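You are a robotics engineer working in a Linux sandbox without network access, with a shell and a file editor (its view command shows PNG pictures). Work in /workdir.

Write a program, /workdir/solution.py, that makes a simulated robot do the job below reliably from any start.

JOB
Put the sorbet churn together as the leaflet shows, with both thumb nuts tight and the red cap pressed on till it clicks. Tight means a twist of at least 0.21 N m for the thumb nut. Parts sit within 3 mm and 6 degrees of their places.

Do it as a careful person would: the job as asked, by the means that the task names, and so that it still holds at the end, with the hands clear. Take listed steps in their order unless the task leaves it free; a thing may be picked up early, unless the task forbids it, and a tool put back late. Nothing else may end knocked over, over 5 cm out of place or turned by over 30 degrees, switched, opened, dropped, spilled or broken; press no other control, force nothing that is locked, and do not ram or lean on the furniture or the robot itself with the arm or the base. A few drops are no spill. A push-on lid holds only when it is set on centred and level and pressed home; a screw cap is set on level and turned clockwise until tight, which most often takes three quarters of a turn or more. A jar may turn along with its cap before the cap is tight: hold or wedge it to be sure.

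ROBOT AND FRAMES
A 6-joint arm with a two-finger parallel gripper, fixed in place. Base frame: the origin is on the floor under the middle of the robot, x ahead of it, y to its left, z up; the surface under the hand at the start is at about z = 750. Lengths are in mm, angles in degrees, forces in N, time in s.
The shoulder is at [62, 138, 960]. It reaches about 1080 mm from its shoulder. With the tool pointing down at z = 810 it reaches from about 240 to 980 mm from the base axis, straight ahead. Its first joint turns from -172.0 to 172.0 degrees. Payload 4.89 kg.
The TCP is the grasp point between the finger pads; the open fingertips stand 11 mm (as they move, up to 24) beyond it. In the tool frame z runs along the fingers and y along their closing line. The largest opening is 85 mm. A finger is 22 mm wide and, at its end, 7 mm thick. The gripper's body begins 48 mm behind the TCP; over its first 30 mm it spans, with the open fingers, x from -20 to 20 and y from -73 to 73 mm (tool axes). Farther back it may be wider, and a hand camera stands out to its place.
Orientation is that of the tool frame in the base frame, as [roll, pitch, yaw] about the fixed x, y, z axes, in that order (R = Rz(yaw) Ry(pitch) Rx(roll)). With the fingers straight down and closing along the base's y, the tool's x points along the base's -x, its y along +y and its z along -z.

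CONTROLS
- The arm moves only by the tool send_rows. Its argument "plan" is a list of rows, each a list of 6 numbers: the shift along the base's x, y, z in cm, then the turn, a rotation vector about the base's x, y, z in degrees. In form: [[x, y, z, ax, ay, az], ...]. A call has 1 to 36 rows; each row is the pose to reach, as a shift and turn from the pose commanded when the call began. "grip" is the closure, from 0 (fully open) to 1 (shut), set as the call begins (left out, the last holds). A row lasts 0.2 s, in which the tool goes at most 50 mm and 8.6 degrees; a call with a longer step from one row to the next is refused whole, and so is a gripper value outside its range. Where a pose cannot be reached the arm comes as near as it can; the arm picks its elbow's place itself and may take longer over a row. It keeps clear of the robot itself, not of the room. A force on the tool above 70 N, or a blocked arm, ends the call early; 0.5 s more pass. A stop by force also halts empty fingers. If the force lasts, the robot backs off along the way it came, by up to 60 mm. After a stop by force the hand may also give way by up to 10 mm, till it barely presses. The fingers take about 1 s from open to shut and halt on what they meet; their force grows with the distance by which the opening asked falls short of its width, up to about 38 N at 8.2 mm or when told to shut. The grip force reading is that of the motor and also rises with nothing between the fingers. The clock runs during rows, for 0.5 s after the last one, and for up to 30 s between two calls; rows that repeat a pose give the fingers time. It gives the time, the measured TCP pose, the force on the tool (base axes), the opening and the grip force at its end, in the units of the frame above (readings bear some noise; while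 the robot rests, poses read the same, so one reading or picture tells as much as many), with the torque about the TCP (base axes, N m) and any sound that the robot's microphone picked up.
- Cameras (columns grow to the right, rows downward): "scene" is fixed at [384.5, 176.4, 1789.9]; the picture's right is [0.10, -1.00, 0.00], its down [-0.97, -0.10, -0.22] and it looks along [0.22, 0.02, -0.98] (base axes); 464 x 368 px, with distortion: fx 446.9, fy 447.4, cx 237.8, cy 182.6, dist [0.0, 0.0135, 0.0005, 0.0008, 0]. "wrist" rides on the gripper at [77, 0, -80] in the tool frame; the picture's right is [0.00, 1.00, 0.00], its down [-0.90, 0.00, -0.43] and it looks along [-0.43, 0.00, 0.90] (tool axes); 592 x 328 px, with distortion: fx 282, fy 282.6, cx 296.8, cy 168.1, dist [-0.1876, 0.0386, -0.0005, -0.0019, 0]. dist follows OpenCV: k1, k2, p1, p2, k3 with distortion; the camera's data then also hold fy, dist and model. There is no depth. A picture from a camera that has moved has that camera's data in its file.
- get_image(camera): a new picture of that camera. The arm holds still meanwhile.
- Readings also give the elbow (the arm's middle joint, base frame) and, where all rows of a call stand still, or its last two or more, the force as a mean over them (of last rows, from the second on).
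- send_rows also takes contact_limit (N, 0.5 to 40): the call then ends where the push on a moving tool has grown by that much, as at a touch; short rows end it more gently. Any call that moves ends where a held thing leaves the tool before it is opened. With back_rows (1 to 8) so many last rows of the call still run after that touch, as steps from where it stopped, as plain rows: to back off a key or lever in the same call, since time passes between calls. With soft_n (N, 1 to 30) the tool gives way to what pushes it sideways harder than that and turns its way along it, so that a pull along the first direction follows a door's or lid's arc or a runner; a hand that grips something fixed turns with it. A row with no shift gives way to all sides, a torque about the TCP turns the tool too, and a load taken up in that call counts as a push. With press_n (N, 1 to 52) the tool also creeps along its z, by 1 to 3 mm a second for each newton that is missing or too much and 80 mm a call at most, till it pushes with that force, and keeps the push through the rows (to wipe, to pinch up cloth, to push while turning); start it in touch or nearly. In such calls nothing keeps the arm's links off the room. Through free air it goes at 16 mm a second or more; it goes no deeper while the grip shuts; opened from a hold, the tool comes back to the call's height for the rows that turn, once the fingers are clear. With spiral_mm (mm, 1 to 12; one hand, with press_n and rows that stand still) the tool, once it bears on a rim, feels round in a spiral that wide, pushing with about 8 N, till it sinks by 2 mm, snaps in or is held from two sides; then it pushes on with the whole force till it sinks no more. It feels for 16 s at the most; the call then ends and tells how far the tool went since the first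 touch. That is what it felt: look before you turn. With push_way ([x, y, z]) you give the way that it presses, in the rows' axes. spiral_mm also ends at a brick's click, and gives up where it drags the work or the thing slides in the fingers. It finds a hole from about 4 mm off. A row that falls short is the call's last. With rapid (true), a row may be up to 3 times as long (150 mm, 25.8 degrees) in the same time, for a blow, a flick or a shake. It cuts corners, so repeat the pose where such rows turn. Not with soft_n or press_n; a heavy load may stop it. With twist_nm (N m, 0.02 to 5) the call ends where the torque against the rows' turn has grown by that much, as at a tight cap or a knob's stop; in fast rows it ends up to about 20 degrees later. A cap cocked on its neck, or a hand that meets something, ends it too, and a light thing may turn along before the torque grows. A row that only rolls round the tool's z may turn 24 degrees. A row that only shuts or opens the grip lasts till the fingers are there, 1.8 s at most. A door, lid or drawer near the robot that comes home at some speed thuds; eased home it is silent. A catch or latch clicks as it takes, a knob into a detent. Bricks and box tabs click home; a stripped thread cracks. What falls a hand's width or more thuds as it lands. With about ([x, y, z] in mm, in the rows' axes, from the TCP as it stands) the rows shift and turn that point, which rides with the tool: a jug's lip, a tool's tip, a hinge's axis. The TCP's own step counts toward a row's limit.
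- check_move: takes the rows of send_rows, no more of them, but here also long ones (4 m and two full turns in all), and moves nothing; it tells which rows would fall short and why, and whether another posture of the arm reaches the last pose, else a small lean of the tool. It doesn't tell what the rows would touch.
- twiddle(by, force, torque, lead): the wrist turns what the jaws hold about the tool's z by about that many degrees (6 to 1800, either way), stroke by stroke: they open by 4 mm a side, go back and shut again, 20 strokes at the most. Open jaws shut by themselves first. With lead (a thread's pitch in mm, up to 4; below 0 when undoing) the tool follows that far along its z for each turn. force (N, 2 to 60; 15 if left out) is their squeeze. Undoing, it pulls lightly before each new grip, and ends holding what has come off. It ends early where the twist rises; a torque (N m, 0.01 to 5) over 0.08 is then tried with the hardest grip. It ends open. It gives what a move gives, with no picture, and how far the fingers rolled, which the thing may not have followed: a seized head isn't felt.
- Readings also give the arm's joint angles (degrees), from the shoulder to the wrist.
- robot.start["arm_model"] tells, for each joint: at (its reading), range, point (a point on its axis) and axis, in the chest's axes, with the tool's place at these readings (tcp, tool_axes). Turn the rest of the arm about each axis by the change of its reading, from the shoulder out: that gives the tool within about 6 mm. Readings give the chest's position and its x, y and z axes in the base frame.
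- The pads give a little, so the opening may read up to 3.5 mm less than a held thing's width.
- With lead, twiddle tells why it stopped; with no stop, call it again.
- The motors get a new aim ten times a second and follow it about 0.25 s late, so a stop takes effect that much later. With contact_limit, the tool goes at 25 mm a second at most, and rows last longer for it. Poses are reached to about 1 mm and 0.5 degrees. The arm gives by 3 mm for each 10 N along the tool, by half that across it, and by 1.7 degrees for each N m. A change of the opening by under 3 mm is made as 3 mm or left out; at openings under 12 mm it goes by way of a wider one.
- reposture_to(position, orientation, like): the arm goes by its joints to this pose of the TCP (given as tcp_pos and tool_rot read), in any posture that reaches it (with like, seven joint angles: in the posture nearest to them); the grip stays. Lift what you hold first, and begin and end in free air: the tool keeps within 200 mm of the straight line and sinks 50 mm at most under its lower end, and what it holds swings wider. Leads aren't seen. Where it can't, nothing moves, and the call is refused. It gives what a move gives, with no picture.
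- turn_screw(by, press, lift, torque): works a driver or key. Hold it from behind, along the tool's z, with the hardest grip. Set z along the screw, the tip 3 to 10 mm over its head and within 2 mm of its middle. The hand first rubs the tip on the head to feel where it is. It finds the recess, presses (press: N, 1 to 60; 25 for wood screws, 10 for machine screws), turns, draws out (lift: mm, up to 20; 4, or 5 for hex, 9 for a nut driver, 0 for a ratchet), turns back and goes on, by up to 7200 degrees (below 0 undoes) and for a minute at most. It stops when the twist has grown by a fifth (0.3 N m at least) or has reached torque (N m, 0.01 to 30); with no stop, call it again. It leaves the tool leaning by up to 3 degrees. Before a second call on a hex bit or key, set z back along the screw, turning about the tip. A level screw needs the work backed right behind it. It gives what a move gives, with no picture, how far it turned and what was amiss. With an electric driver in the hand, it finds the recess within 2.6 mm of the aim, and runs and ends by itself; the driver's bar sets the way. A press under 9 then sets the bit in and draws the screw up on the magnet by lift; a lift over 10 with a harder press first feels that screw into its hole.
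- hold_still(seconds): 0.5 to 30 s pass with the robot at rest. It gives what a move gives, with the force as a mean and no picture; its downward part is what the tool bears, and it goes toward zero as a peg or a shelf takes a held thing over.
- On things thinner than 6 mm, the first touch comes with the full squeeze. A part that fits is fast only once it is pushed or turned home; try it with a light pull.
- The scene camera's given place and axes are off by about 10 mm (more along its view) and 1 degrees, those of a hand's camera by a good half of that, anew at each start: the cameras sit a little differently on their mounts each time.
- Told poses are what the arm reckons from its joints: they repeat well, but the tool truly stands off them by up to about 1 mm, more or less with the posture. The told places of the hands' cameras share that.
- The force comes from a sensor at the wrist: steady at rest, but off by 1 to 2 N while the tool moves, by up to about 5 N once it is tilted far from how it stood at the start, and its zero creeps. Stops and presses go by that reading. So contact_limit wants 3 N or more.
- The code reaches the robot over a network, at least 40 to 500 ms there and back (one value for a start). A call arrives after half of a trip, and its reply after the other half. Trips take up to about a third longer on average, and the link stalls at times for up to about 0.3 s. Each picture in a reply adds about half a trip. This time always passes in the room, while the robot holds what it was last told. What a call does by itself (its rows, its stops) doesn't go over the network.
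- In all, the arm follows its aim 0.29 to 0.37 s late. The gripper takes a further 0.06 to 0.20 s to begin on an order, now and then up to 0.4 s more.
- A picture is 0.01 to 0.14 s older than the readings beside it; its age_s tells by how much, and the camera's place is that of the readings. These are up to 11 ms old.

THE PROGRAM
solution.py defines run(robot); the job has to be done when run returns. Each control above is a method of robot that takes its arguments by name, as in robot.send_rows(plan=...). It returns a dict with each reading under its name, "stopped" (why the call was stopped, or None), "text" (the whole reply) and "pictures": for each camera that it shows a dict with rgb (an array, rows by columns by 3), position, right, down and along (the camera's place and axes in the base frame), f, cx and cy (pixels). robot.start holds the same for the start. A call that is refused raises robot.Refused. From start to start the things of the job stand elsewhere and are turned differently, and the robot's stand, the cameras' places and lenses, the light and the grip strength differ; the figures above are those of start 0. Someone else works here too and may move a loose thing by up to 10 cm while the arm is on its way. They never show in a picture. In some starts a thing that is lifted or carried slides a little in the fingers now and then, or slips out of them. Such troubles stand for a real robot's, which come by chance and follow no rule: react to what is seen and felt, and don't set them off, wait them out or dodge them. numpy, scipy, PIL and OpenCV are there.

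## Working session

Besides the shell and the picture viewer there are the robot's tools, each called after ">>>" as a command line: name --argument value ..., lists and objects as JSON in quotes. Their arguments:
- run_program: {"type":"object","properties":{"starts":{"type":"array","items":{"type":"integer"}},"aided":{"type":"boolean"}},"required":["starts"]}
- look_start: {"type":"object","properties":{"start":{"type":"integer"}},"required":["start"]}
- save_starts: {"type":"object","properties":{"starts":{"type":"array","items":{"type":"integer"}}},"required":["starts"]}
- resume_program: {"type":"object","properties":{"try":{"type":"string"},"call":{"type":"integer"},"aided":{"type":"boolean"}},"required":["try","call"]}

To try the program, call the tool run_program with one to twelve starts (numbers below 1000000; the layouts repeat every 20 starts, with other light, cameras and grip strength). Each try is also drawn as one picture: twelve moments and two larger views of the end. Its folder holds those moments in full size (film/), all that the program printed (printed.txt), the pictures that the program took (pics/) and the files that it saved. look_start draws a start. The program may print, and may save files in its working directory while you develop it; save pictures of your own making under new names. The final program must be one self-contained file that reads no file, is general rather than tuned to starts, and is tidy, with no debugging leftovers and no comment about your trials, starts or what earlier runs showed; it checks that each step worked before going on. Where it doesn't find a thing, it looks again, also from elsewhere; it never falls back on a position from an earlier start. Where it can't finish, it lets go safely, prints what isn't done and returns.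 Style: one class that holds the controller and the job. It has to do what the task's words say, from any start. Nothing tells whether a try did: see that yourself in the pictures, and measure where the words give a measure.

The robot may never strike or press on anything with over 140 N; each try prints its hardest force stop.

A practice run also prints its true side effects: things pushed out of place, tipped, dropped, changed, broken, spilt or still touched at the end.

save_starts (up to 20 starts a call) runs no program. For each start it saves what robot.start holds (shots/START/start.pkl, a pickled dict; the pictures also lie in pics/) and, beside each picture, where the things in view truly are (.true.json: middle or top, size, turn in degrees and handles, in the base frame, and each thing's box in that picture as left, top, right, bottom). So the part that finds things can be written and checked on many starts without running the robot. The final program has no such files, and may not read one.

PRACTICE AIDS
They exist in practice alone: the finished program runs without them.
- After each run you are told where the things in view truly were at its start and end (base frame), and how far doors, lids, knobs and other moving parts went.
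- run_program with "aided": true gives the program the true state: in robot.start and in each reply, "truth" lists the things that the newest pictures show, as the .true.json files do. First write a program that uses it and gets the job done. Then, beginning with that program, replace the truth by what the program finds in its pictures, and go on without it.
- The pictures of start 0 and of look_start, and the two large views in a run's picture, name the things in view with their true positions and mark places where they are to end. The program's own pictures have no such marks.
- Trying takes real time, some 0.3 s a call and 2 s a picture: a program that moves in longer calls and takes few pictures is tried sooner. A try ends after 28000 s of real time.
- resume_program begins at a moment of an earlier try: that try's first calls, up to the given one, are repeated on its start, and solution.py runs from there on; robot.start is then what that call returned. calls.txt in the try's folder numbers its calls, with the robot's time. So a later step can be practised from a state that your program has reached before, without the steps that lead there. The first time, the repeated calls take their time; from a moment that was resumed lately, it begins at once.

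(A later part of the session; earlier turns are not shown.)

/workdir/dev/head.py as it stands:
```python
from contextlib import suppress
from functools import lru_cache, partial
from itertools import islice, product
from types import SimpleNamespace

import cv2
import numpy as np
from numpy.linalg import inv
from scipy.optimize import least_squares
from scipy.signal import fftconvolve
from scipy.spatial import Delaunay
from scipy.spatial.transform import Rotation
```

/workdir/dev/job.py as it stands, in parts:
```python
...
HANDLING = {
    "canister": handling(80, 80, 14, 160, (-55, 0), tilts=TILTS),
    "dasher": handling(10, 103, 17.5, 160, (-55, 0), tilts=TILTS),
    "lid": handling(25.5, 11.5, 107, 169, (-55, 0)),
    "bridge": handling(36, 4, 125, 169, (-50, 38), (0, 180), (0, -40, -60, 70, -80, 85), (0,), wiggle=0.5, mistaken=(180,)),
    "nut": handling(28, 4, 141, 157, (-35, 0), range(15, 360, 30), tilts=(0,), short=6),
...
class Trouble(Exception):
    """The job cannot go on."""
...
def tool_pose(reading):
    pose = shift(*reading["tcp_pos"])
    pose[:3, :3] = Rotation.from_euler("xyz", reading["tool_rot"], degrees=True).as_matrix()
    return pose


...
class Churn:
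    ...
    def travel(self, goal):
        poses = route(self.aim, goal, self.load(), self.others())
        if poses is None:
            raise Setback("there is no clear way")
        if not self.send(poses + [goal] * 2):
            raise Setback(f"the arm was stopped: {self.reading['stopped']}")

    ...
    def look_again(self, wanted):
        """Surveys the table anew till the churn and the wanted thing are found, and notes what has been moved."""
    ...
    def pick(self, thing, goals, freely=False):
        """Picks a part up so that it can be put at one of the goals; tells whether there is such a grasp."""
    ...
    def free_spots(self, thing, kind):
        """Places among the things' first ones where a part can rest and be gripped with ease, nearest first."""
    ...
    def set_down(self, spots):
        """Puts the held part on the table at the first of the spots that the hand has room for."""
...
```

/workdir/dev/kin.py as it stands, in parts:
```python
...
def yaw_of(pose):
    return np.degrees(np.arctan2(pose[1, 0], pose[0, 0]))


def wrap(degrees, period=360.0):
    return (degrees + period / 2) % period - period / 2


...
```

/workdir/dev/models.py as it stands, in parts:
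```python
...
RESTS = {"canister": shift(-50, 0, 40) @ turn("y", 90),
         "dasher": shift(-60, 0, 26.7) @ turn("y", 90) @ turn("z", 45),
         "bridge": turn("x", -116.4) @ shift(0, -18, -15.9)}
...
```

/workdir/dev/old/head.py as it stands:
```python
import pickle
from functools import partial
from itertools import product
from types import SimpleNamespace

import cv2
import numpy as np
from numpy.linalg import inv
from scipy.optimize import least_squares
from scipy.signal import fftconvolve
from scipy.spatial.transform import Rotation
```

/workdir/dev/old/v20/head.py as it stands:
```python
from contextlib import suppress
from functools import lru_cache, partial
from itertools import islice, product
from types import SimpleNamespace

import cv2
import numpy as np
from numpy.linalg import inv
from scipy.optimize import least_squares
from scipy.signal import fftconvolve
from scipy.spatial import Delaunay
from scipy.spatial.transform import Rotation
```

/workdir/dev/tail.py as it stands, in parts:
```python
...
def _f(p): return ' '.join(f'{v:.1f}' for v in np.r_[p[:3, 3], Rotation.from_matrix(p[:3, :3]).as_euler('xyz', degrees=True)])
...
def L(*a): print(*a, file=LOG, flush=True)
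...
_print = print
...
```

```bash
cd /workdir/dev && cat detect.py plan.py
```

```text
TABLE_Z = 750.0
HUES = {"wood": (0.30, -0.37, 0.13), "green": (-0.5, -0.24, 0.22), "blue": (-0.48, 0.31, 0.2),
        "brass": (0.26, -0.85, 0.25), "red": (1.05, -0.05, 0.4), "grey": (0.0, 0.02, 0.12)}


def likeness(colour, rgb, level):
    """How well pixels fit a named colour (0 to 1) in a picture of this general brightness."""
    if colour == "busy":
        return cv2.GaussianBlur(np.linalg.norm(edge_field(rgb), axis=2), (0, 0), 1.5)
    logs = np.log(rgb + 12)
    red, blue, width = HUES.get(colour, HUES["grey"])
    off = (logs[..., 0] - logs[..., 1] - red) ** 2 + (logs[..., 2] - logs[..., 1] - blue) ** 2
    fit = np.exp(-0.5 * off / width ** 2)
    if colour == "black":
        fit *= np.clip((np.log(level + 12) - logs[..., 1] - 0.2) / 0.35, 0, 1)
    return fit


def colour_match(part, pose, views, mount, others=()):
    """The mean fit of a part's colours at this pose."""
    fits = []
    for view in views:
        to_camera = inv(view.tool @ mount) @ pose
        for colour, points in part.colours:
            seen = unhidden(points, pose, view, mount, others) & ~hidden(points, inv(to_camera)[:3, 3], part.solids, -1.5)
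            if colour != "busy" and seen.any():
                pixels = project(view.lens, apply(to_camera, points[seen]))
                fits += list(likeness(colour, sample(view.rgb, pixels[None]), np.median(view.rgb))[0])
    return np.sum(fits) / (len(fits) + 2)


def uncovered(view, mount, others):
    """A mask of the pixels that show neither the fingers nor the given parts."""
    mask = np.ones(view.rgb.shape[:2], np.float32)
    for solids, pose in [(view.hand, view.tool)] + [(MODELS[name].solids, pose) for name, pose in others]:
        for solid in solids:
            a, b = solid.corners[:, None, None], solid.corners[None, :, None]
            filled = (a + (b - a) * np.linspace(0, 1, 5 if len(a) > 8 else 20)[:, None]).reshape(-1, 3)
            points = apply(inv(view.tool @ mount) @ pose, filled)
            points = points[np.hypot(points[:, 0], points[:, 1]) < 1.85 * points[:, 2]]
            if len(points) > 2:
                cv2.fillConvexPoly(mask, cv2.convexHull(project(view.lens, points).round().astype(np.int32)), 0)
    mask[[0, -1]] = mask[:, [0, -1]] = 0
    return cv2.erode(mask, np.ones((5, 5)))


def candidates(part, views, mount, others, count=6, cell=2.0):
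    """The likeliest poses of a part that stands on the table, from level maps merged over the views."""
    grid = np.mgrid[330:1130:cell, -350:850:cell].transpose(1, 2, 0).astype(np.float32)
    masks = [uncovered(view, mount, others) for view in views]

    def merged(z, feature):
        points = np.dstack([grid, np.full(grid.shape[:2], TABLE_Z + z, np.float32)])
        total, weights = 0.0, 0.15
        for view, mask in zip(views, masks):
            inside = apply(inv(view.tool @ mount), points).astype(np.float32)
            pixels = project(view.lens, inside)
            weight = (sample(mask, pixels) * np.clip(350 / np.linalg.norm(inside, axis=2), 0, 1.2) ** 2)[..., None]
            total = total + weight * np.atleast_3d(feature(sample(view.rgb, pixels), np.median(view.rgb)))
            weights = weights + weight
        return total / weights

    level, edge_terms, colour_terms = part.level, [], []
    for z in set(level[:, 2]):
        layer = cv2.GaussianBlur(merged(z, lambda rgb, _: edge_field(rgb)), (0, 0), 0.6)
        rows = level[level[:, 2] == z]
        edge_terms.append((layer[..., 0] + 1j * layer[..., 1], rows[:, 0] + 1j * rows[:, 1], rows[:, 3] + 1j * rows[:, 4]))
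    for colour, points in part.colours:
        colour_terms.append((merged(points[0, 2], partial(likeness, colour))[..., 0], points[:, 0] + 1j * points[:, 1]))

    def score(turns, gather):
        """The match, averaged over turns that are given as complex factors."""
        edges = sum(gather(layer, np.outer(turns, places), np.outer(turns, ways) ** 2) for layer, places, ways in edge_terms)
        colours = sum(gather(layer, np.outer(turns, places), 1 / len(places)) for layer, places in colour_terms)
        return (edges / len(level) / len(turns) + 0.1) * (colours / len(colour_terms) / len(turns)) ** 2

    def steps(places):
        return np.round(np.stack([places.real.ravel(), places.imag.ravel()]) / cell).astype(int)

    def everywhere(layer, places, weights):
        half = np.abs(steps(places)).max()
        kernel = np.zeros((2 * half + 1,) * 2, complex)
        np.add.at(kernel, tuple(half - steps(places)), np.ravel(weights))
        return fftconvolve(layer, kernel, "same").real

    def at_likely(layer, places, weights):
        cells = np.ravel_multi_index(likely[:, :, None] + steps(places)[:, None], layer.shape, mode="clip")
        return np.sum(layer.ravel()[cells] * np.ravel(weights), axis=1).real

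    yaws = np.arange(0, max(part.symmetry, 1), np.degrees(3 / np.hypot(level[:, 0], level[:, 1]).max()))
    turns = np.exp(1j * np.radians(yaws))
    overall = score(turns, everywhere)
    likely = np.array(np.unravel_index(np.argsort(-overall, axis=None)[:1500], overall.shape))
    scores = np.array([score([one], at_likely) for one in turns])
    spots, best, poses = grid[tuple(likely)], scores.max(axis=0), []
    while len(poses) < count and best.max() > 0:
        k = best.argmax()
        poses.append(shift(*spots[k], TABLE_Z) @ turn("z", yaws[scores[:, k].argmax()]))
        best[np.linalg.norm(spots - spots[k], axis=1) < 22] = 0
    return poses


def offset_grid(reach, step):
    return np.array([(x, y, 0.0) for x in np.arange(-reach, reach + 1e-6, step) for y in np.arange(-reach, reach + 1e-6, step)])


def settle_pose(part, pose, views, mount, others, reach=4.0, swing=6.0):
    """The best pose on the same level within reach (mm) and swing (degrees), with its edge and colour match."""
    size = np.hypot(part.edges[:, 0], part.edges[:, 1]).max()
    step = min(np.degrees(1.2 / size), 4.0)
    half = round(min(swing, part.symmetry / 2) / step)
    poses = [pose @ turn("z", k * step) for k in sorted(range(-half, half + 1), key=abs)]
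    pose = search(part, poses, offset_grid(reach, 1.0), views, mount, others)
    pose, share = refine(part, pose, (2, 2, 0, 0, 0, 4), views, mount, others)
    return pose, share, colour_match(part, pose, views, mount, others)


def mouth_first(pose, views, mount, others):
    """The pose of the fallen canister with x toward its mouth, which looks uneven while its bottom looks even."""
    disc = np.vstack([np.c_[ring(radius, corners=radius), np.zeros(radius)] for radius in (10, 20, 31)])

    def unevenness(end):
        face, spreads = end @ shift(50, 0, 40) @ turn("y", 90), [0.0]
        for view in views:
            eye, seen = apply(inv(face), (view.tool @ mount)[:3, 3]), unhidden(disc, face, view, mount, others)
            if eye[2] > 0.3 * np.linalg.norm(eye) and seen.mean() > 0.7:
                pixels = project(view.lens, apply(inv(view.tool @ mount) @ face, disc[seen]))
                brightness = sample(cv2.GaussianBlur(view.signal[..., 0], (0, 0), 1), pixels[None])
                spreads.append(np.log(brightness.std() / brightness.mean() / 0.09 + 0.01))
        return np.mean(spreads)

    return max(pose, pose @ turn("z", 180), key=unevenness)


def feature_rays(views):
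    """For pairs of views, the rays in the camera's frame of the spots that look alike in both."""
    sift, found, pairs = cv2.SIFT_create(contrastThreshold=0.02, enable_precise_upscale=True), [], []
    for view in views:
        spots, looks = sift.detectAndCompute(view.signal[..., 0].astype(np.uint8), None)
        if len(spots) < 5:
            continue
        lens = view.lens
        matrix = np.array([[lens["f"], 0, lens["cx"]], [0, lens["fy"], lens["cy"]], [0, 0, 1]])
        flat = cv2.undistortPointsIter(np.array([[spot.pt] for spot in spots]), matrix, np.array(lens["dist"], float),
                                       None, None, (cv2.TERM_CRITERIA_COUNT, 20, 0))[:, 0]
        rays = np.c_[flat, np.ones(len(flat))] / np.sqrt(1 + np.sum(flat ** 2, axis=1))[:, None]
        for other, other_rays, other_looks in found:
            alike = np.array([(a.queryIdx, a.trainIdx) for a, b in cv2.BFMatcher().knnMatch(looks, other_looks, 2)
                              if a.distance < 0.75 * b.distance])
            if len(alike) and np.linalg.norm(between(view.tool, other.tool)[:3]) > 40:
                pairs.append((view, rays[alike[:, 0]], other, other_rays[alike[:, 1]]))
        found.append((view, rays, looks))
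    return pairs


def crossings(pairs, mount):
    """Where the paired rays come nearest, and by what angle (radians) they miss each other."""
    points, misses = [], []
    for view, rays, other, other_rays in pairs:
        first, second = view.tool @ mount, other.tool @ mount
        a, b, base = rays @ first[:3, :3].T, other_rays @ second[:3, :3].T, second[:3, 3] - first[:3, 3]
        across, plane_a, plane_b = np.cross(a, b), np.cross(base, a), np.cross(base, b)
        points.append(first[:3, 3] + a * (np.sum(plane_b * across, 1) / (np.sum(across ** 2, 1) + 1e-12))[:, None])
        misses.append(across @ base / np.sqrt(np.sum(plane_a ** 2 + plane_b ** 2, 1)))
    return np.vstack(points), np.concatenate(misses)


def rough_mount(pairs, told):
    """The camera's mount that makes the paired rays meet. Its place along the tool cannot be told this way."""
    def mount(five):
        return moved(told, np.insert(five, 2, 0))

    def residuals(five):
        return np.r_[300 * crossings(pairs, mount(five))[1], five / (12, 12, 2, 2, 2)]

    five = np.zeros(5)
    for scale in (3.0, 1.0, 0.5):
        five = least_squares(residuals, five, loss="cauchy", f_scale=scale).x
    return mount(five)


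def find_leaflet(pairs, views, mount):
    """The pose of the leaflet, the slanted face that holds most of the matched spots; or None."""
    points, misses = crossings(pairs, mount)
    points = points[(np.abs(misses) < 0.005) & (points[:, 2] > TABLE_Z + 8) & (points[:, 2] < TABLE_Z + 270)]
    most, pose = 20, None
    for yaw in np.arange(-45, 45.1, 0.5):
        local = apply(turn("z", -yaw), points)
        feet = local[:, 0] - LEAFLET_SLANT * (local[:, 2] - TABLE_Z)
        close = np.abs(feet[:, None] - feet) < 5
        if len(points) and close.sum(axis=1).max() > most:
            on = close[close.sum(axis=1).argmax()]
            most, pose = on.sum(), turn("z", yaw) @ shift(np.median(feet[on]), np.median(local[on, 1]), TABLE_Z) @ turn("x", 90)
    if pose is None:
        return None
    offsets = np.array([(x, 0, z) for x in np.arange(-12, 12.1, 2) for z in np.arange(-160, 160.1, 2)]) @ pose[:3, :3].T
    return search(MODELS["leaflet"], [pose @ turn("y", a) for a in np.arange(-3, 3.1, 0.75)], offsets, views, mount, (), 1.5, 0)
def beads(start, end, radius):
    """Balls along a line, as rows of middle and radius."""
    count = int(np.linalg.norm(np.subtract(end, start)) / radius) + 2
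    return np.c_[np.linspace(start, end, count), np.full(count, radius)]


def carried(pose, balls):
    return np.c_[apply(pose, balls[:, :3]), balls[:, 3]]


@lru_cache
def hand_balls(opening):
    """Balls that fill the gripper and its camera, in the tool frame."""
    y, z = opening / 2, fingertip(opening)
    finger = np.vstack([beads((x, y + 3.75, z - 3.75), (x, y + 3.75, z - 37), 3.75) for x in (-7.3, 0, 7.3)]
                       + [beads((x, y + 7.5, z - 20), (x, y + 24, z - 51), 7.5) for x in (-4, 4)]
                       + [beads((x, y + 24, z - 51), (x, 60, -85), 9) for x in (-5, 5)]
                       + [beads((x, y + 8, z - 46), (x, 13, -77), 7) for x in (-12, 12)])
    return np.vstack([finger, finger * (1, -1, 1, 1), beads((0, -35, -80), (0, 35, -80), 20),
                      np.c_[ring(25, corners=10), np.tile((-93, 13), (10, 1))], beads((0, 0, -115), (0, 0, -295), 44),
                      beads((50, 0, -118), (78, 0, -97), 24)] + [beads((-42, y, -87), (-42, y, -107), 18) for y in (-10, 10)])


FOREARM_BALLS = np.vstack([beads((0, 7, 0), (0, 7, FOREARM - 30), 72), (0, 7, FOREARM, 76)])
WRIST_BALLS = np.vstack([beads((0, -10, 0), (0, SIDE, 0), 62), beads((-15, SIDE, 0), (WRIST, SIDE, 0), 60)])


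def part_balls(part):
    points = np.vstack([part.edges[::4, :3]] + [solid.corners for solid in part.solids])
    return np.c_[points, np.zeros(len(points))]


def gap(balls, things):
    """The least distance between the balls and things that are given as (kind, pose)."""
    least = np.inf
    for kind, pose in things:
        points = apply(inv(pose), balls[:, :3])
        near = np.linalg.norm(points, axis=1) - balls[:, 3] < MODELS[kind].size + 50
        for solid in MODELS[kind].solids if near.any() else ():
            over = points[near] @ solid.faces[:, :3].T - solid.faces[:, 3]
            aside, along = np.maximum(over[:, :-2].max(axis=1), 0), np.maximum(over[:, -2:].max(axis=1), 0)
            least = min(least, np.min(np.hypot(aside, along) + np.minimum(over.max(axis=1), 0) - balls[near, 3]))
    return least


def clearance(tool, load, things):
    """How far the arm, with these balls on its tool, keeps from the things; -inf out of reach."""
    joints = joints_for(tool)
    if joints is None:
        return -np.inf
    _, elbow, pitch, _, _ = links(joints)
    balls = np.vstack([carried(tool, load), carried(elbow, FOREARM_BALLS), carried(pitch, WRIST_BALLS)])
    if np.min(balls[:, 2] - balls[:, 3]) < TABLE_Z - 1:
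        return -1.0
    return min(gap(balls, things), 50.0)


def raised(pose, height):
    return shift(z=height) @ pose


def straight(start, end, step):
    """The poses of a straight move in steps of at most that many mm, or a quarter as many degrees."""
    way = between(start, end)
    count = int(max(np.linalg.norm(way[:3]), 4 * np.linalg.norm(way[3:])) / step) + 1
    return [moved(start, way * (k + 1) / count) for k in range(count)]


def by_joints(start, end):
    """The poses of a move that turns all joints evenly, in steps that fit a row."""
    first, last = joints_for(start, slack=6), joints_for(end, slack=6)
    count = int(np.linalg.norm(between(start, end)[:3]) / 40) + 1
    while True:
        poses = [links(first + (last - first) * k / count)[-1] for k in range(1, count)] + [end]
        steps = np.array([between(a, b) for a, b in zip([start] + poses, poses)])
        if np.linalg.norm(steps[:, :3], axis=1).max() < 40 and np.linalg.norm(steps[:, 3:], axis=1).max() < 8:
            return poses
        count += 1 + count // 8


def lifted_to(pose, load, level, draw_in):
    """A reachable pose whose load clears a level, drawn in toward the arm's root by at least so much."""
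    balls = carried(pose, load)
    pose = raised(pose, max(0.0, level - np.min(balls[:, 2] - balls[:, 3])))
    inward = ROOT[:2, 3] - pose[:2, 3]
    options = (shift(*inward / np.linalg.norm(inward) * way) @ pose for way in np.arange(draw_in, 300, 15))
    return next((option for option in options if joints_for(option) is not None), None)


def route(start, end, load, things):
    """The poses of a path that keeps well clear of the things, or None."""
    wanted = min(25.0, clearance(end, load, things) - 2)
    if wanted < -2:
        return None
    near = np.linalg.norm(between(start, end)[:2]) < 100
    levels = ([0] if near else []) + [TABLE_Z + height for height in (175, 210, 250, 290)]
    best = (0.0, None)
    for draw_in, level in product((0, 60, 150), levels):
        stations = [start, lifted_to(start, load, level, draw_in), lifted_to(end, load, level, draw_in), end]
        if any(station is None for station in stations):
            continue
        poses = [pose for a, b in zip(stations, stations[1:]) if not np.allclose(a, b) for pose in by_joints(a, b)] or [end]
        room = min(clearance(pose, load, things) for pose in poses)
        if room >= wanted:
            return poses
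        best = max(best, (room, poses), key=lambda option: option[0])
    return best[1]
```

```bash
cd /workdir/dev && cat vision.py tail.py build.sh x4.py x5.py lg
```

```text
def project(lens, points):
    """The pixels of points in the camera's frame; those outside the lens's field fall far off."""
    k1, k2, p1, p2, k3 = lens["dist"]
    depth = np.maximum(points[..., 2], 1.0)
    x, y = points[..., 0] / depth, points[..., 1] / depth
    r2 = x * x + y * y
    radial = np.where(r2 < 3.5, 1 + r2 * (k1 + r2 * (k2 + r2 * k3)), 5.0)
    u = x * radial + 2 * p1 * x * y + p2 * (r2 + 2 * x * x)
    v = y * radial + 2 * p2 * x * y + p1 * (r2 + 2 * y * y)
    return np.stack([lens["f"] * u + lens["cx"], lens["fy"] * v + lens["cy"]], -1)


def sample(image, pixels):
    """The image at a two-dimensional array of pixels."""
    return cv2.remap(image, pixels.astype(np.float32), None, cv2.INTER_LINEAR, borderMode=cv2.BORDER_REPLICATE)


def in_frame(view, pixels, margin=3):
    size = np.array(view.rgb.shape[1::-1])
    return np.all((pixels > margin) & (pixels < size - 1 - margin), axis=-1)


def opponents(rgb):
    """Brightness and two colour differences, the latter stressed since shadows leave them alone."""
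    mix = np.array([[0.3, 0.5, 0.2], [0.9, -0.9, 0.0], [0.45, 0.45, -0.9]], np.float32)
    return rgb @ mix.T


def edge_field(rgb):
    """The direction of edges as cosine and sine of twice its angle, fading out where they are weak."""
    image = opponents(cv2.GaussianBlur(rgb, (0, 0), 0.7))
    gx, gy = cv2.Sobel(image, cv2.CV_32F, 1, 0) / 8, cv2.Sobel(image, cv2.CV_32F, 0, 1) / 8
    xx, yy, xy = (gx * gx).sum(-1), (gy * gy).sum(-1), (gx * gy).sum(-1)
    floor = 3 * np.median(xx + yy) + (0.025 * image[..., 0] + 0.5) ** 2
    return np.dstack([xx - yy, 2 * xy]) / (xx + yy + floor)[..., None]


def camera_pose(picture):
    pose = shift(*picture["position"])
    axes = np.stack([picture["right"], picture["down"], picture["along"]], axis=1)
    pose[:3, :3] = Rotation.from_matrix(axes).as_matrix()
    return pose


def make_view(picture, tool, hand):
    """A picture of the wrist camera; hand lists the solids that ride along in front of it."""
    rgb = picture["rgb"].astype(np.float32)
    return SimpleNamespace(rgb=rgb, lens=picture, tool=tool, hand=hand, edges=edge_field(rgb), signal=opponents(rgb))


def hidden(points, eye, solids, margin):
    """Which points the solids, grown by the margin, hide from the eye."""
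    result = np.zeros(len(points), bool)
    for solid in solids:
        room = solid.faces[:, 3] + margin - points @ solid.faces[:, :3].T
        rate = (eye - points) @ solid.faces[:, :3].T + 1e-9
        enter = np.where(rate < 0, room / rate, 0).max(axis=1)
        leave = np.where(rate > 0, room / rate, 1).min(axis=1)
        result |= enter < leave
    return result


def unhidden(points, pose, view, mount, others):
    """Which points of a part at this pose neither the fingers nor other parts hide."""
    camera = view.tool @ mount
    seen = in_frame(view, project(view.lens, apply(inv(camera) @ pose, points)))
    for solids, place, margin in [(view.hand, view.tool, 0.8)] + [(MODELS[n].solids, p, -0.5) for n, p in others]:
        seen &= ~hidden(apply(inv(place) @ pose, points), apply(inv(place), camera[:3, 3]), solids, margin)
    return seen


def visible_edges(part, pose, view, mount, others):
    """The points on a part's edges that a view shows, and the normals of these edges in the picture."""
    to_camera = inv(view.tool @ mount) @ pose
    eye = inv(to_camera)[:3, 3]
    edges = np.vstack([part.edges] + [outlines(cylinder, eye) for cylinder in part.rods])
    seen = ~hidden(edges[:, :3], eye, part.solids, -0.2) & unhidden(edges[:, :3], pose, view, mount, others)
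    points, directions = edges[seen, :3], edges[seen, 3:]
    along = project(view.lens, apply(to_camera, points + directions)) - project(view.lens, apply(to_camera, points))
    length = np.linalg.norm(along, axis=1)
    long_enough = length > 0.15 * np.median(length) if len(length) else length > 0
    return points[long_enough], (along[:, ::-1] * (1, -1) / (length[:, None] + 1e-9))[long_enough]


def search(part, poses, offsets, views, mount, others=(), blur=1.0, reluctance=0.003):
    """Of these poses, each shifted by each offset, the one whose edges match best.

    Where the pictures leave it open, the first pose and no offset are preferred.
    """
    fields = [cv2.GaussianBlur(view.edges, (0, 0), blur) if blur else view.edges for view in views]
    best = (-1.0, poses[0])
    for pose in poses:
        total, count = np.zeros(len(offsets)), 10
        for view, field in zip(views, fields):
            points, normals = visible_edges(part, pose, view, mount, others)
            if len(points):
                to_camera = inv(view.tool @ mount)
                spots = apply(to_camera @ pose, points) + (offsets @ to_camera[:3, :3].T)[:, None]
                doubled = np.c_[normals[:, 0] ** 2 - normals[:, 1] ** 2, 2 * normals[:, 0] * normals[:, 1]]
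                total += np.einsum("knc,nc->k", sample(field, project(view.lens, spots)), doubled)
                count += len(points)
        score = total / count - reluctance * (np.linalg.norm(offsets, axis=1) + np.linalg.norm(between(poses[0], pose)[3:]))
        if score.max() > best[0]:
            best = (score.max(), shift(*offsets[score.argmax()]) @ pose)
    return best[1]


def nearest_edges(view, pixels, normals, reach):
    """How far along each normal the picture's edge lies, in pixels, and how clear it is (0 to 1)."""
    steps = np.arange(-2 * reach - 1, 2 * reach + 1.1, 0.5)
    line = pixels[:, None] + normals[:, None] * steps[:, None]
    aside = (normals[:, ::-1] * (1, -1))[:, None]
    profile = sum(sample(view.signal, line + k * aside) for k in (-1, 0, 1)) / 3
    slope = np.linalg.norm(profile[:, 3:] - profile[:, :-3], axis=2) / 1.5
    steps = steps[:-3] + 0.75
    left, middle, right = slope[:, :-2], slope[:, 1:-1], slope[:, 2:]
    merit = np.where((middle >= left) & (middle > right), middle, 0) * np.exp(-0.5 * (steps[1:-1] / reach) ** 2)
    at = np.arange(len(pixels)), merit.argmax(axis=1)
    fraction = (left[at] - right[at]) / np.minimum(left[at] - 2 * middle[at] + right[at], -1e-6) / 2
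    floor = 0.04 * profile[..., 0].mean(axis=1) + 2
    return steps[1:-1][at[1]] + 0.5 * np.clip(fraction, -0.5, 0.5), merit[at] ** 2 / (merit[at] ** 2 + floor ** 2)


def fit(items, views, mount, others=(), mount_spread=(0,) * 6):
    """Fits the poses of parts, and with mount_spread the camera's mount too, to the edges in the views.

    Each item is (model, pose, spread); a spread tells how far the pose may be off along and about its own
    axes (mm, degrees). Returns the poses, the mount, and for each part the share of its edges found in place.
    """
    scale = np.array([spread for _, _, spread in items] + [mount_spread], float)
    state, shares = np.zeros(scale.shape), np.zeros(len(items))
    for reach in (2.5, 2.0, 1.5, 1.2, 1.0, 1.0):
        rows, gaps, weights, clarity, owners = [], [], [], [], []
        for (k, (part, start, _)), view in product(enumerate(items), views):
            def pixels_at(state):
                to_camera = inv(view.tool @ mount @ nudge(state[-1] * scale[-1])) @ start @ nudge(state[k] * scale[k])
                return project(view.lens, apply(to_camera, points))

            points, normals = visible_edges(part, start @ nudge(state[k] * scale[k]), view, mount @ nudge(state[-1] * scale[-1]),
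                                            [(name, pose) for name, pose in others if pose is not start])
            if len(points):
                pixels, slopes = pixels_at(state), np.zeros((len(points), *state.shape))
                for owner, axis in product((k, -1), range(6)):
                    if scale[owner, axis]:
                        trial = state.copy()
                        trial[owner, axis] += 0.01
                        slopes[:, owner, axis] = np.sum((pixels_at(trial) - pixels) * normals, axis=1) / 0.01
                gap, clear = nearest_edges(view, pixels, normals, reach)
                rows.append(slopes.reshape(len(points), -1))
                gaps.append(gap)
                weights.append(clear * min(1.0, 60 / len(points)))
                clarity.append(clear)
                owners.append(np.full(len(points), k))
        if not rows:
            break
        rows, gaps, weights, clarity, owners = (np.concatenate(pieces) for pieces in (rows, gaps, weights, clarity, owners))
        step = np.zeros(state.size)
        for _ in range(4):
            weighted = rows.T * weights / (1 + ((gaps - rows @ step) / (0.5 * reach)) ** 2)
            step = np.linalg.solve(weighted @ rows + np.eye(state.size), weighted @ gaps - state.ravel())
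        state += step.reshape(state.shape)
        in_place = clarity * (np.abs(gaps - rows @ step) < 0.8)
        shares = np.bincount(owners, in_place, len(items)) / (np.bincount(owners, minlength=len(items)) + 10)
    changes = [nudge(six) for six in state * scale]
    return [start @ change for (_, start, _), change in zip(items, changes)], mount @ changes[-1], shares


def refine(part, pose, spread, views, mount, others=()):
    """One part's fitted pose, and the share of its edges found in place."""
    poses, _, shares = fit([(part, pose, np.multiply(spread, (1, 1, 1, 1, 1, part.symmetry > 0)))], views, mount, others)
    return poses[0], shares[0]


# ---- dev tail ----
import pickle, time, traceback, sys
LOG = open('log.txt', 'w'); VIEWS = []; FITS = []
def _f(p): return ' '.join(f'{v:.1f}' for v in np.r_[p[:3, 3], Rotation.from_matrix(p[:3, :3]).as_euler('xyz', degrees=True)])
def _v(a, n=1): return ','.join(f'{v:.{n}f}' for v in a)
def L(*a): print(*a, file=LOG, flush=True)
class Proxy:
    def __init__(s, r): s.r = r; s.start = r.start; s.Refused = r.Refused; s.n = 0; s.job = None; s.texts = []
    def __getattr__(s, name):
        def call(**kw):
            out = getattr(s.r, name)(**kw); s.n += 1
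            s.texts.append((s.n, name, kw, {k: v for k, v in out.items() if k != 'pictures'}))
            if name != 'get_image':
                o = {k: (round(v, 2) if isinstance(v, float) else v) for k, v in kw.items() if k != 'plan'}
                pl = f"{len(kw['plan'])}r[{_v(np.array(kw['plan'][-1]) * [10, 10, 10, 1, 1, 1])}]" if 'plan' in kw else name
                extra = ' | '.join(l for l in out['text'].split('\n') if l.split(':')[0] not in ('time', 'tcp_pos', 'tool_rot', 'ft_force', 'ft_torque', 'grip_width', 'grip_force', 'joint angles', 'elbow', 'chest position', 'chest axes'))
                L(f"#{s.n} t{out.get('time')} {pl} {o or ''} p={_v(out['tcp_pos'])} r={_v(out['tool_rot'])} F={_v(out['ft_force'])} T={_v(out['ft_torque'], 2)} w={out['grip_width']} {extra}")
            return out
        return call
def _name(part): return next((k for k, m in MODELS.items() if m is part), 'whole')
_make_view, _fit = make_view, fit
def make_view(picture, tool, opening):
    v = _make_view(picture, tool, opening); v.n = PROXY.n; VIEWS.append(SimpleNamespace(n=v.n, tool=v.tool, hand=v.hand))
    L(f'view {v.n} cam-in-tool {_f(inv(tool) @ camera_pose(picture))}'); return v
def fit(items, views, mount, others=(), mount_spread=(0,) * 6):
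    out = _fit(items, views, mount, others, mount_spread)
    FITS.append(dict(names=[_name(i[0]) for i in items], parts=[i[0] if _name(i[0]) == 'whole' else None for i in items], before=[i[1] for i in items], poses=out[0], mount=out[1], shares=out[2], views=[v.n for v in views], others=list(others), hands=[v.hand for v in views[-1:]]))
    if len(items) == 1 and not any(mount_spread): L(f"fit{len(FITS) - 1} {_name(items[0][0])} v{[v.n for v in views][-3:]} {_f(out[0][0])} d={_v(between(items[0][1], out[0][0]))} s={out[2][0]:.2f}")
    else: L(f"fit{len(FITS) - 1} mount {_f(out[1])} s={_v(out[2], 2)}")
    return out
_print = print
def print(*a, **k):
    _print(*a, **k)
    if 'file' not in k: _print('>>', *a, file=LOG, flush=True)
def _trace(name):
    f = getattr(Churn, name)
    def g(self, *a, **k):
        L('==', name, *[x.kind for x in a if hasattr(x, 'kind')]); return f(self, *a, **k)
    setattr(Churn, name, g)
for _n in ('pick', 'fit_part', 'insert', 'calibrate', 'screw', 'look_again', 'set_down', 'let_go', 'bring', 'press', 'check_seated', 'leave', 'square_up', 'draw_out', 'stand_up', 'close_views'):
    if hasattr(Churn, _n): _trace(_n)
_ho = Churn.height_over
def height_over(self, goal):
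    if sys._getframe(1).f_code.co_name == 'feel_way_in' and getattr(self, '_last', None) != PROXY.n and self.reading['stopped']: self._last = PROXY.n; L('HEIGHT', self.held.kind, _v(between(goal, self.tool @ self.in_hand)))
    return _ho(self, goal)
Churn.height_over = height_over
_lh = Churn.locate_held
def locate_held(self, *a):
    b = self.in_hand; r = _lh(self, *a)
    if r: L('SLID', self.held.kind, _f(inv(b) @ self.in_hand))
    return r
Churn.locate_held = locate_held
_run = run
def run(robot):
    global PROXY
    PROXY = Proxy(robot)
    try: _run(PROXY)
    except Exception: L(traceback.format_exc()); _print('CRASH', traceback.format_exc()[-600:])
    import resource; L('RSS', resource.getrusage(resource.RUSAGE_SELF).ru_maxrss // 1024, 'cpu', round(time.process_time()))
    pickle.dump(dict(views={v.n: dict(tool=v.tool, hand=v.hand) for v in VIEWS}, fits=FITS, texts=PROXY.texts), open('log.pkl', 'wb'))
#!/bin/bash
cd /workdir/dev
{ cat head.py; for f in kin models vision detect plan job; do echo; echo; cat $f.py; done; [ "$1" = final ] || { cat tail.py; [ -n "$1" ] && cat $1; }; } > ../solution.py
python3 -m py_compile ../solution.py && wc -l ../solution.py


_fwi = Churn.feel_way_in
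def fwi(self, goal):
    if self.held.kind == 'dasher':
        self.meets(raised(self.aim, -60), 4); raise Trouble('test')
    return _fwi(self, goal)
Churn.feel_way_in = fwi


def _run(robot):
    c = Churn.__new__(Churn); c.robot, c.reading, c.held = robot, robot.start, None; c.aim = tool_pose(robot.start)
    def rep(t): _print(t, np.round(c.reading['tcp_pos'], 1), c.reading['ft_force'], c.reading['grip_width'], c.reading.get('heard'))
    c.send([c.aim] * 3); rep('start')
    c.send([c.aim] * 2, grip=0.63); rep('open'); c.send([c.aim] * 3); rep('open')
    c.set_opening(7.7); rep('shut')
    for k in range(8): c.glide(raised(c.aim, 1.5), 0.8); rep('pull')
#!/bin/bash
# lg run from to : compact log
f=$(ls -d /workdir/runs/$1*/log.txt | tail -1)
sed -n "/$2/,/$3/p" $f | grep -v '^view' | sed -E 's/ ?mean force: \[[^]]*\]( \|)?//; s/ ?joints allow a turn about the tool.s z of: \[[^]]*\]( \|)?//; s/-0\.0([],])/0\1/g; s/([[,])0\.0([],])/\10\2/g; s/([[,])0\.0([],])/\10\2/g; s/ t[0-9.]+ / /; s/\{.contact_limit.: ([0-9.]+)\}/cl\1/; s/,0,0,0\]/]/; s/stopped in row ([0-9]+): the force on the tool (has )?/STOP\1 /' | grep -v -E '^#[0-9]+ 2r\[0,0,0\]  p' | cut -c1-${4:-200}
```

```bash
cd /workdir/dev && sed -n 319,350p job.py; ls ../runs | tail -8
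```

```text
    def room_to_put(self, thing, goal, grasp):
        """The hand's clearance while it brings a part down to the goal and lets go."""
        spec, tool = HANDLING[thing.kind], goal @ grasp
        return min(clearance(pose, hand_balls(spec.opening), self.others(thing))
                   for pose in (tool, backed(tool, 45), raised(tool, spec.entry - spec.seat + 15)))

    def pick(self, thing, goals, freely=False):
        """Picks a part up so that it can be put at one of the goals; tells whether there is such a grasp."""
        spec, views = HANDLING[thing.kind], []
        grasp = self.choose_grasp(thing, goals, freely)
        if grasp is None:
            return False
        self.set_opening(spec.opening)
        for ways in ((120, 90, 60), (45,)):
            self.travel(self.roomiest([backed(thing.pose @ grasp, way) for way in ways]))
            views.append(self.look())
            before = thing.pose
            if not (self.locate(thing, views[-1:]) and self.locate(thing, views)):
                raise Setback(f"the {thing.kind} is not where it was")
            if np.linalg.norm(between(before, thing.pose)[3:]) > 8:
                grasp = self.choose_grasp(thing, goals, freely)
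                if grasp is None:
                    return False
        if np.linalg.norm(between(self.aim, backed(thing.pose @ grasp, 45))) > 10:
            self.travel(backed(thing.pose @ grasp, 45))
        self.home_in(backed(thing.pose @ grasp, 45), 0.4)
        if self.meets(self.aim @ shift(z=45), 6, 3):
            self.glide(backed(self.aim, 40), 6)
            raise Setback(f"the fingers met something by the {thing.kind}")
        self.set_opening(spec.width - 10)
        if abs(self.reading["grip_width"] - spec.width) > 3:
            self.let_go(spec.opening)
023_start27
024_start28
025_start60
025_start61
025_start62
025_start63
025_start64
025_start65
```

```bash
cd /workdir/dev && cat > x6.py <<'EOF'


def lay(self, thing, yaw_pref):
    kind = thing.kind; fk = 'fallen ' + kind; old = thing.pose
    spots = list(islice(self.free_spots(thing, fk), 120))
    spots = sorted(spots, key=lambda s: abs(wrap(yaw_of(s) - yaw_pref)) // 30)
    keep = HANDLING[kind].tilts; HANDLING[kind].tilts = (45, -45)
    try:
        for _ in range(3):
            try:
                ok = self.pick(thing, [s @ RESTS[kind] for s in spots[:40]]); break
            except Setback: self.look_again(thing)
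    finally: HANDLING[kind].tilts = keep
    if not ok: _print('cannot lay', kind); return
    thing.kind, self.in_hand = fk, self.in_hand @ inv(RESTS[kind])
    self.set_down(spots)
    _print('laid', kind, _f(thing.pose)); L('LAID', kind, _f(thing.pose))
    thing.kind, thing.pose = kind, old
    self.travel(tool_pose(self.robot.start))
_fp = Churn.fit_part
def fp(self, thing, guide, x=0.0):
    rng = np.random.default_rng(int(self.robot.start['pictures']['wrist']['rgb'].sum()) + len(self.built))
    if thing.kind == 'lid': raise Trouble('test over')
    lay(self, thing, rng.uniform(-180, 180))
    _fp(self, thing, guide, x)
Churn.fit_part = fp
_mf = mouth_first
def mouth_first(pose, views, mount, others):
    r = _mf(pose, views, mount, others); L('MOUTH', _f(r)); return r
EOF
./build.sh x6.py
```

```text
1509 ../solution.py
```

>>> run_program --starts '[1,2,3,6]'

```text
start 1: the program ran to its end; ended at 1009 s after 439 calls; force stops 0; side effects: none; picture: runs/026_start1/film.png
truly, at the start (base frame, mm): churn pail middle [673.0, 206.0, 828.0], turned -88.0 degrees; churn canister middle [597.0, 510.0, 800.0], turned -11.0 degrees; churn dasher middle [805.0, 491.0, 825.0], turned -148.0 degrees; canister lid middle [583.0, 384.0, 762.0], turned -66.0 degrees; gear bridge middle [532.0, 169.0, 773.0], turned -76.0 degrees; large gear middle [710.0, -66.0, 760.0], turned 20.0 degrees; small gear middle [531.0, -124.0, 778.0], turned -18.0 degrees; churn crank middle [622.0, -6.0, 772.0], turned -67.0 degrees; thumb nut middle [594.0, -80.0, 758.0], turned 102.0 degrees; thumb nut middle [513.0, -13.0, 758.0], turned 169.0 degrees; shaft cap middle [484.0, -84.0, 757.0], turned -177.0 degrees
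truly, at the end (base frame, mm): churn pail middle [673.0, 206.0, 828.0], turned -88.0 degrees; churn canister middle [674.0, 206.0, 814.0], turned 112.0 degrees; churn dasher middle [700.0, 416.0, 776.0], turned 2.0 degrees; canister lid middle [583.0, 384.0, 762.0], turned -66.0 degrees; gear bridge middle [532.0, 169.0, 773.0], turned -76.0 degrees; large gear middle [738.0, 23.0, 760.0], turned 20.0 degrees; small gear middle [531.0, -124.0, 778.0], turned -18.0 degrees; churn crank middle [622.0, -6.0, 772.0], turned -67.0 degrees; thumb nut middle [594.0, -80.0, 758.0], turned 102.0 degrees; thumb nut middle [513.0, -13.0, 758.0], turned 169.0 degrees; shaft cap middle [484.0, -84.0, 757.0], turned -177.0 degrees
laid canister 675.3 449.8 750.0 0.0 0.0 -149.7
Trying again: the canister is not where it was.
laid dasher 700.2 400.1 750.0 0.0 0.0 92.1
Trying again: the dasher is not where it was.
Trying again: the fallen dasher is hard to get at.
Trying again: the fallen dasher is hard to get at.
Trying again: the fallen dasher is hard to get at.
Trying again: the fallen dasher is hard to get at.
Trying again: the fallen dasher is hard to get at.
Trying again: the fallen dasher is hard to get at.
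Trying again: the fallen dasher is hard to get at.
Not done: the fallen dasher could not be fitted. Not fitted: bridge, lid, large gear, crank, cap, fallen dasher, nut, nut, small gear.

start 2: the program ran to its end; ended at 630 s after 215 calls; force stops 0; side effects: none; picture: runs/026_start2/film.png
truly, at the start (base frame, mm): churn pail middle [767.0, 278.0, 828.0], turned -90.0 degrees; churn canister middle [779.0, 437.0, 800.0], turned 175.0 degrees; churn dasher middle [907.0, 502.0, 825.0], turned 65.0 degrees; canister lid middle [629.0, 497.0, 762.0], turned -101.0 degrees; gear bridge middle [652.0, 289.0, 773.0], turned -89.0 degrees; large gear middle [709.0, 46.0, 760.0], turned -68.0 degrees; small gear middle [883.0, 363.0, 778.0], turned -36.0 degrees; churn crank middle [600.0, 42.0, 772.0], turned -51.0 degrees; thumb nut middle [595.0, 153.0, 758.0], turned -51.0 degrees; thumb nut middle [684.0, -65.0, 758.0], turned -82.0 degrees; shaft cap middle [802.0, -1.0, 757.0], turned -61.0 degrees
truly, at the end (base frame, mm): churn pail middle [767.0, 278.0, 828.0], turned -90.0 degrees; churn canister middle [800.0, 0.0, 814.0], turned -149.0 degrees; churn dasher middle [907.0, 502.0, 825.0], turned 65.0 degrees; canister lid middle [629.0, 497.0, 762.0], turned -101.0 degrees; gear bridge middle [652.0, 289.0, 773.0], turned -89.0 degrees; large gear middle [710.0, 46.0, 760.0], turned -68.0 degrees; small gear middle [883.0, 363.0, 778.0], turned -36.0 degrees; churn crank middle [592.0, 34.0, 772.0], turned -72.0 degrees; thumb nut middle [595.0, 153.0, 758.0], turned -51.0 degrees; thumb nut middle [684.0, -65.0, 758.0], turned -82.0 degrees
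laid canister 675.1 25.0 750.0 0.0 0.0 -59.8
Trying again: the canister is not where it was.
Trying again: the fallen canister is not where it was.
Trying again: the canister is not where it was.
Not done: the canister is not to be seen. Not fitted: bridge, lid, large gear, crank, cap, canister, dasher, nut, nut, small gear.

start 3: the program ran to its end; ended at 376 s after 143 calls; force stops 0; side effects: none; picture: runs/026_start3/film.png
truly, at the start (base frame, mm): churn pail middle [681.0, 290.0, 828.0], turned -176.0 degrees; churn canister middle [816.0, 518.0, 800.0], turned 178.0 degrees; churn dasher middle [663.0, 551.0, 825.0], turned -122.0 degrees; canister lid middle [545.0, 508.0, 762.0], turned 163.0 degrees; gear bridge middle [514.0, 293.0, 773.0], turned -84.0 degrees; large gear middle [746.0, 137.0, 760.0], turned -86.0 degrees; small gear middle [592.0, 14.0, 778.0], turned 120.0 degrees; churn crank middle [650.0, 144.0, 772.0], turned 127.0 degrees; thumb nut middle [534.0, 75.0, 758.0], turned 177.0 degrees; thumb nut middle [658.0, 23.0, 758.0], turned -91.0 degrees; shaft cap middle [483.0, 32.0, 757.0], turned 117.0 degrees; leaflet middle [915.0, 185.0, 883.0], turned -87.0 degrees
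truly, at the end (base frame, mm): churn pail middle [681.0, 290.0, 828.0], turned -176.0 degrees; churn canister middle [681.0, 290.0, 814.0], turned 161.0 degrees; churn dasher middle [734.0, 492.0, 776.0], turned 154.0 degrees; canister lid middle [545.0, 508.0, 762.0], turned 163.0 degrees; gear bridge middle [514.0, 293.0, 773.0], turned -84.0 degrees; large gear middle [746.0, 137.0, 760.0], turned -86.0 degrees; small gear middle [592.0, 14.0, 778.0], turned 120.0 degrees; churn crank middle [650.0, 144.0, 772.0], turned 127.0 degrees; thumb nut middle [534.0, 75.0, 758.0], turned 177.0 degrees; thumb nut middle [658.0, 23.0, 758.0], turned -91.0 degrees; shaft cap middle [483.0, 32.0, 757.0], turned 117.0 degrees; leaflet middle [915.0, 185.0, 883.0], turned -87.0 degrees
laid canister 575.3 125.1 750.0 0.0 0.0 -60.1
Trying again: the canister is not where it was.
Not done: the fallen dasher has slipped out of the fingers. Not fitted: bridge, lid, large gear, crank, cap, fallen dasher, nut, nut, small gear.

start 6: the program ran to its end; ended at 699 s after 253 calls; force stops 0; side effects: none; picture: runs/026_start6/film.png
truly, at the start (base frame, mm): churn pail middle [703.0, 380.0, 828.0], turned -91.0 degrees; churn canister middle [747.0, 568.0, 800.0], turned -105.0 degrees; churn dasher middle [723.0, 687.0, 825.0], turned 81.0 degrees; canister lid middle [633.0, 578.0, 762.0], turned 91.0 degrees; gear bridge middle [574.0, 294.0, 773.0], turned -96.0 degrees; large gear middle [567.0, 79.0, 760.0], turned -64.0 degrees; small gear middle [837.0, 470.0, 778.0], turned 97.0 degrees; churn crank middle [738.0, 73.0, 772.0], turned -5.0 degrees; thumb nut middle [834.0, 115.0, 758.0], turned -43.0 degrees; thumb nut middle [646.0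, 106.0, 758.0], turned 121.0 degrees; shaft cap middle [817.0, 326.0, 757.0], turned 6.0 degrees
truly, at the end (base frame, mm): churn pail middle [718.0, 376.0, 828.0], turned -74.0 degrees; churn canister middle [718.0, 376.0, 814.0], turned -27.0 degrees; churn dasher middle [717.0, 375.0, 843.0], turned -164.0 degrees; canister lid middle [633.0, 578.0, 762.0], turned 91.0 degrees; gear bridge middle [574.0, 294.0, 773.0], turned -96.0 degrees; large gear middle [567.0, 79.0, 760.0], turned -64.0 degrees; small gear middle [837.0, 470.0, 778.0], turned 97.0 degrees; churn crank middle [738.0, 73.0, 772.0], turned -5.0 degrees; thumb nut middle [834.0, 115.0, 758.0], turned -43.0 degrees; thumb nut middle [646.0, 106.0, 758.0], turned 121.0 degrees; shaft cap middle [817.0, 326.0, 757.0], turned 6.0 degrees
laid canister 675.0 250.3 750.0 0.0 0.0 -179.5
Trying again: the canister is not where it was.
laid dasher 725.1 249.4 750.0 0.0 0.0 -160.1
Trying again: the dasher is not where it was.
Trying again: the fallen dasher is not where it was.
Not done: test over. Not fitted: bridge, lid, large gear, crank, cap, nut, nut, small gear.
```

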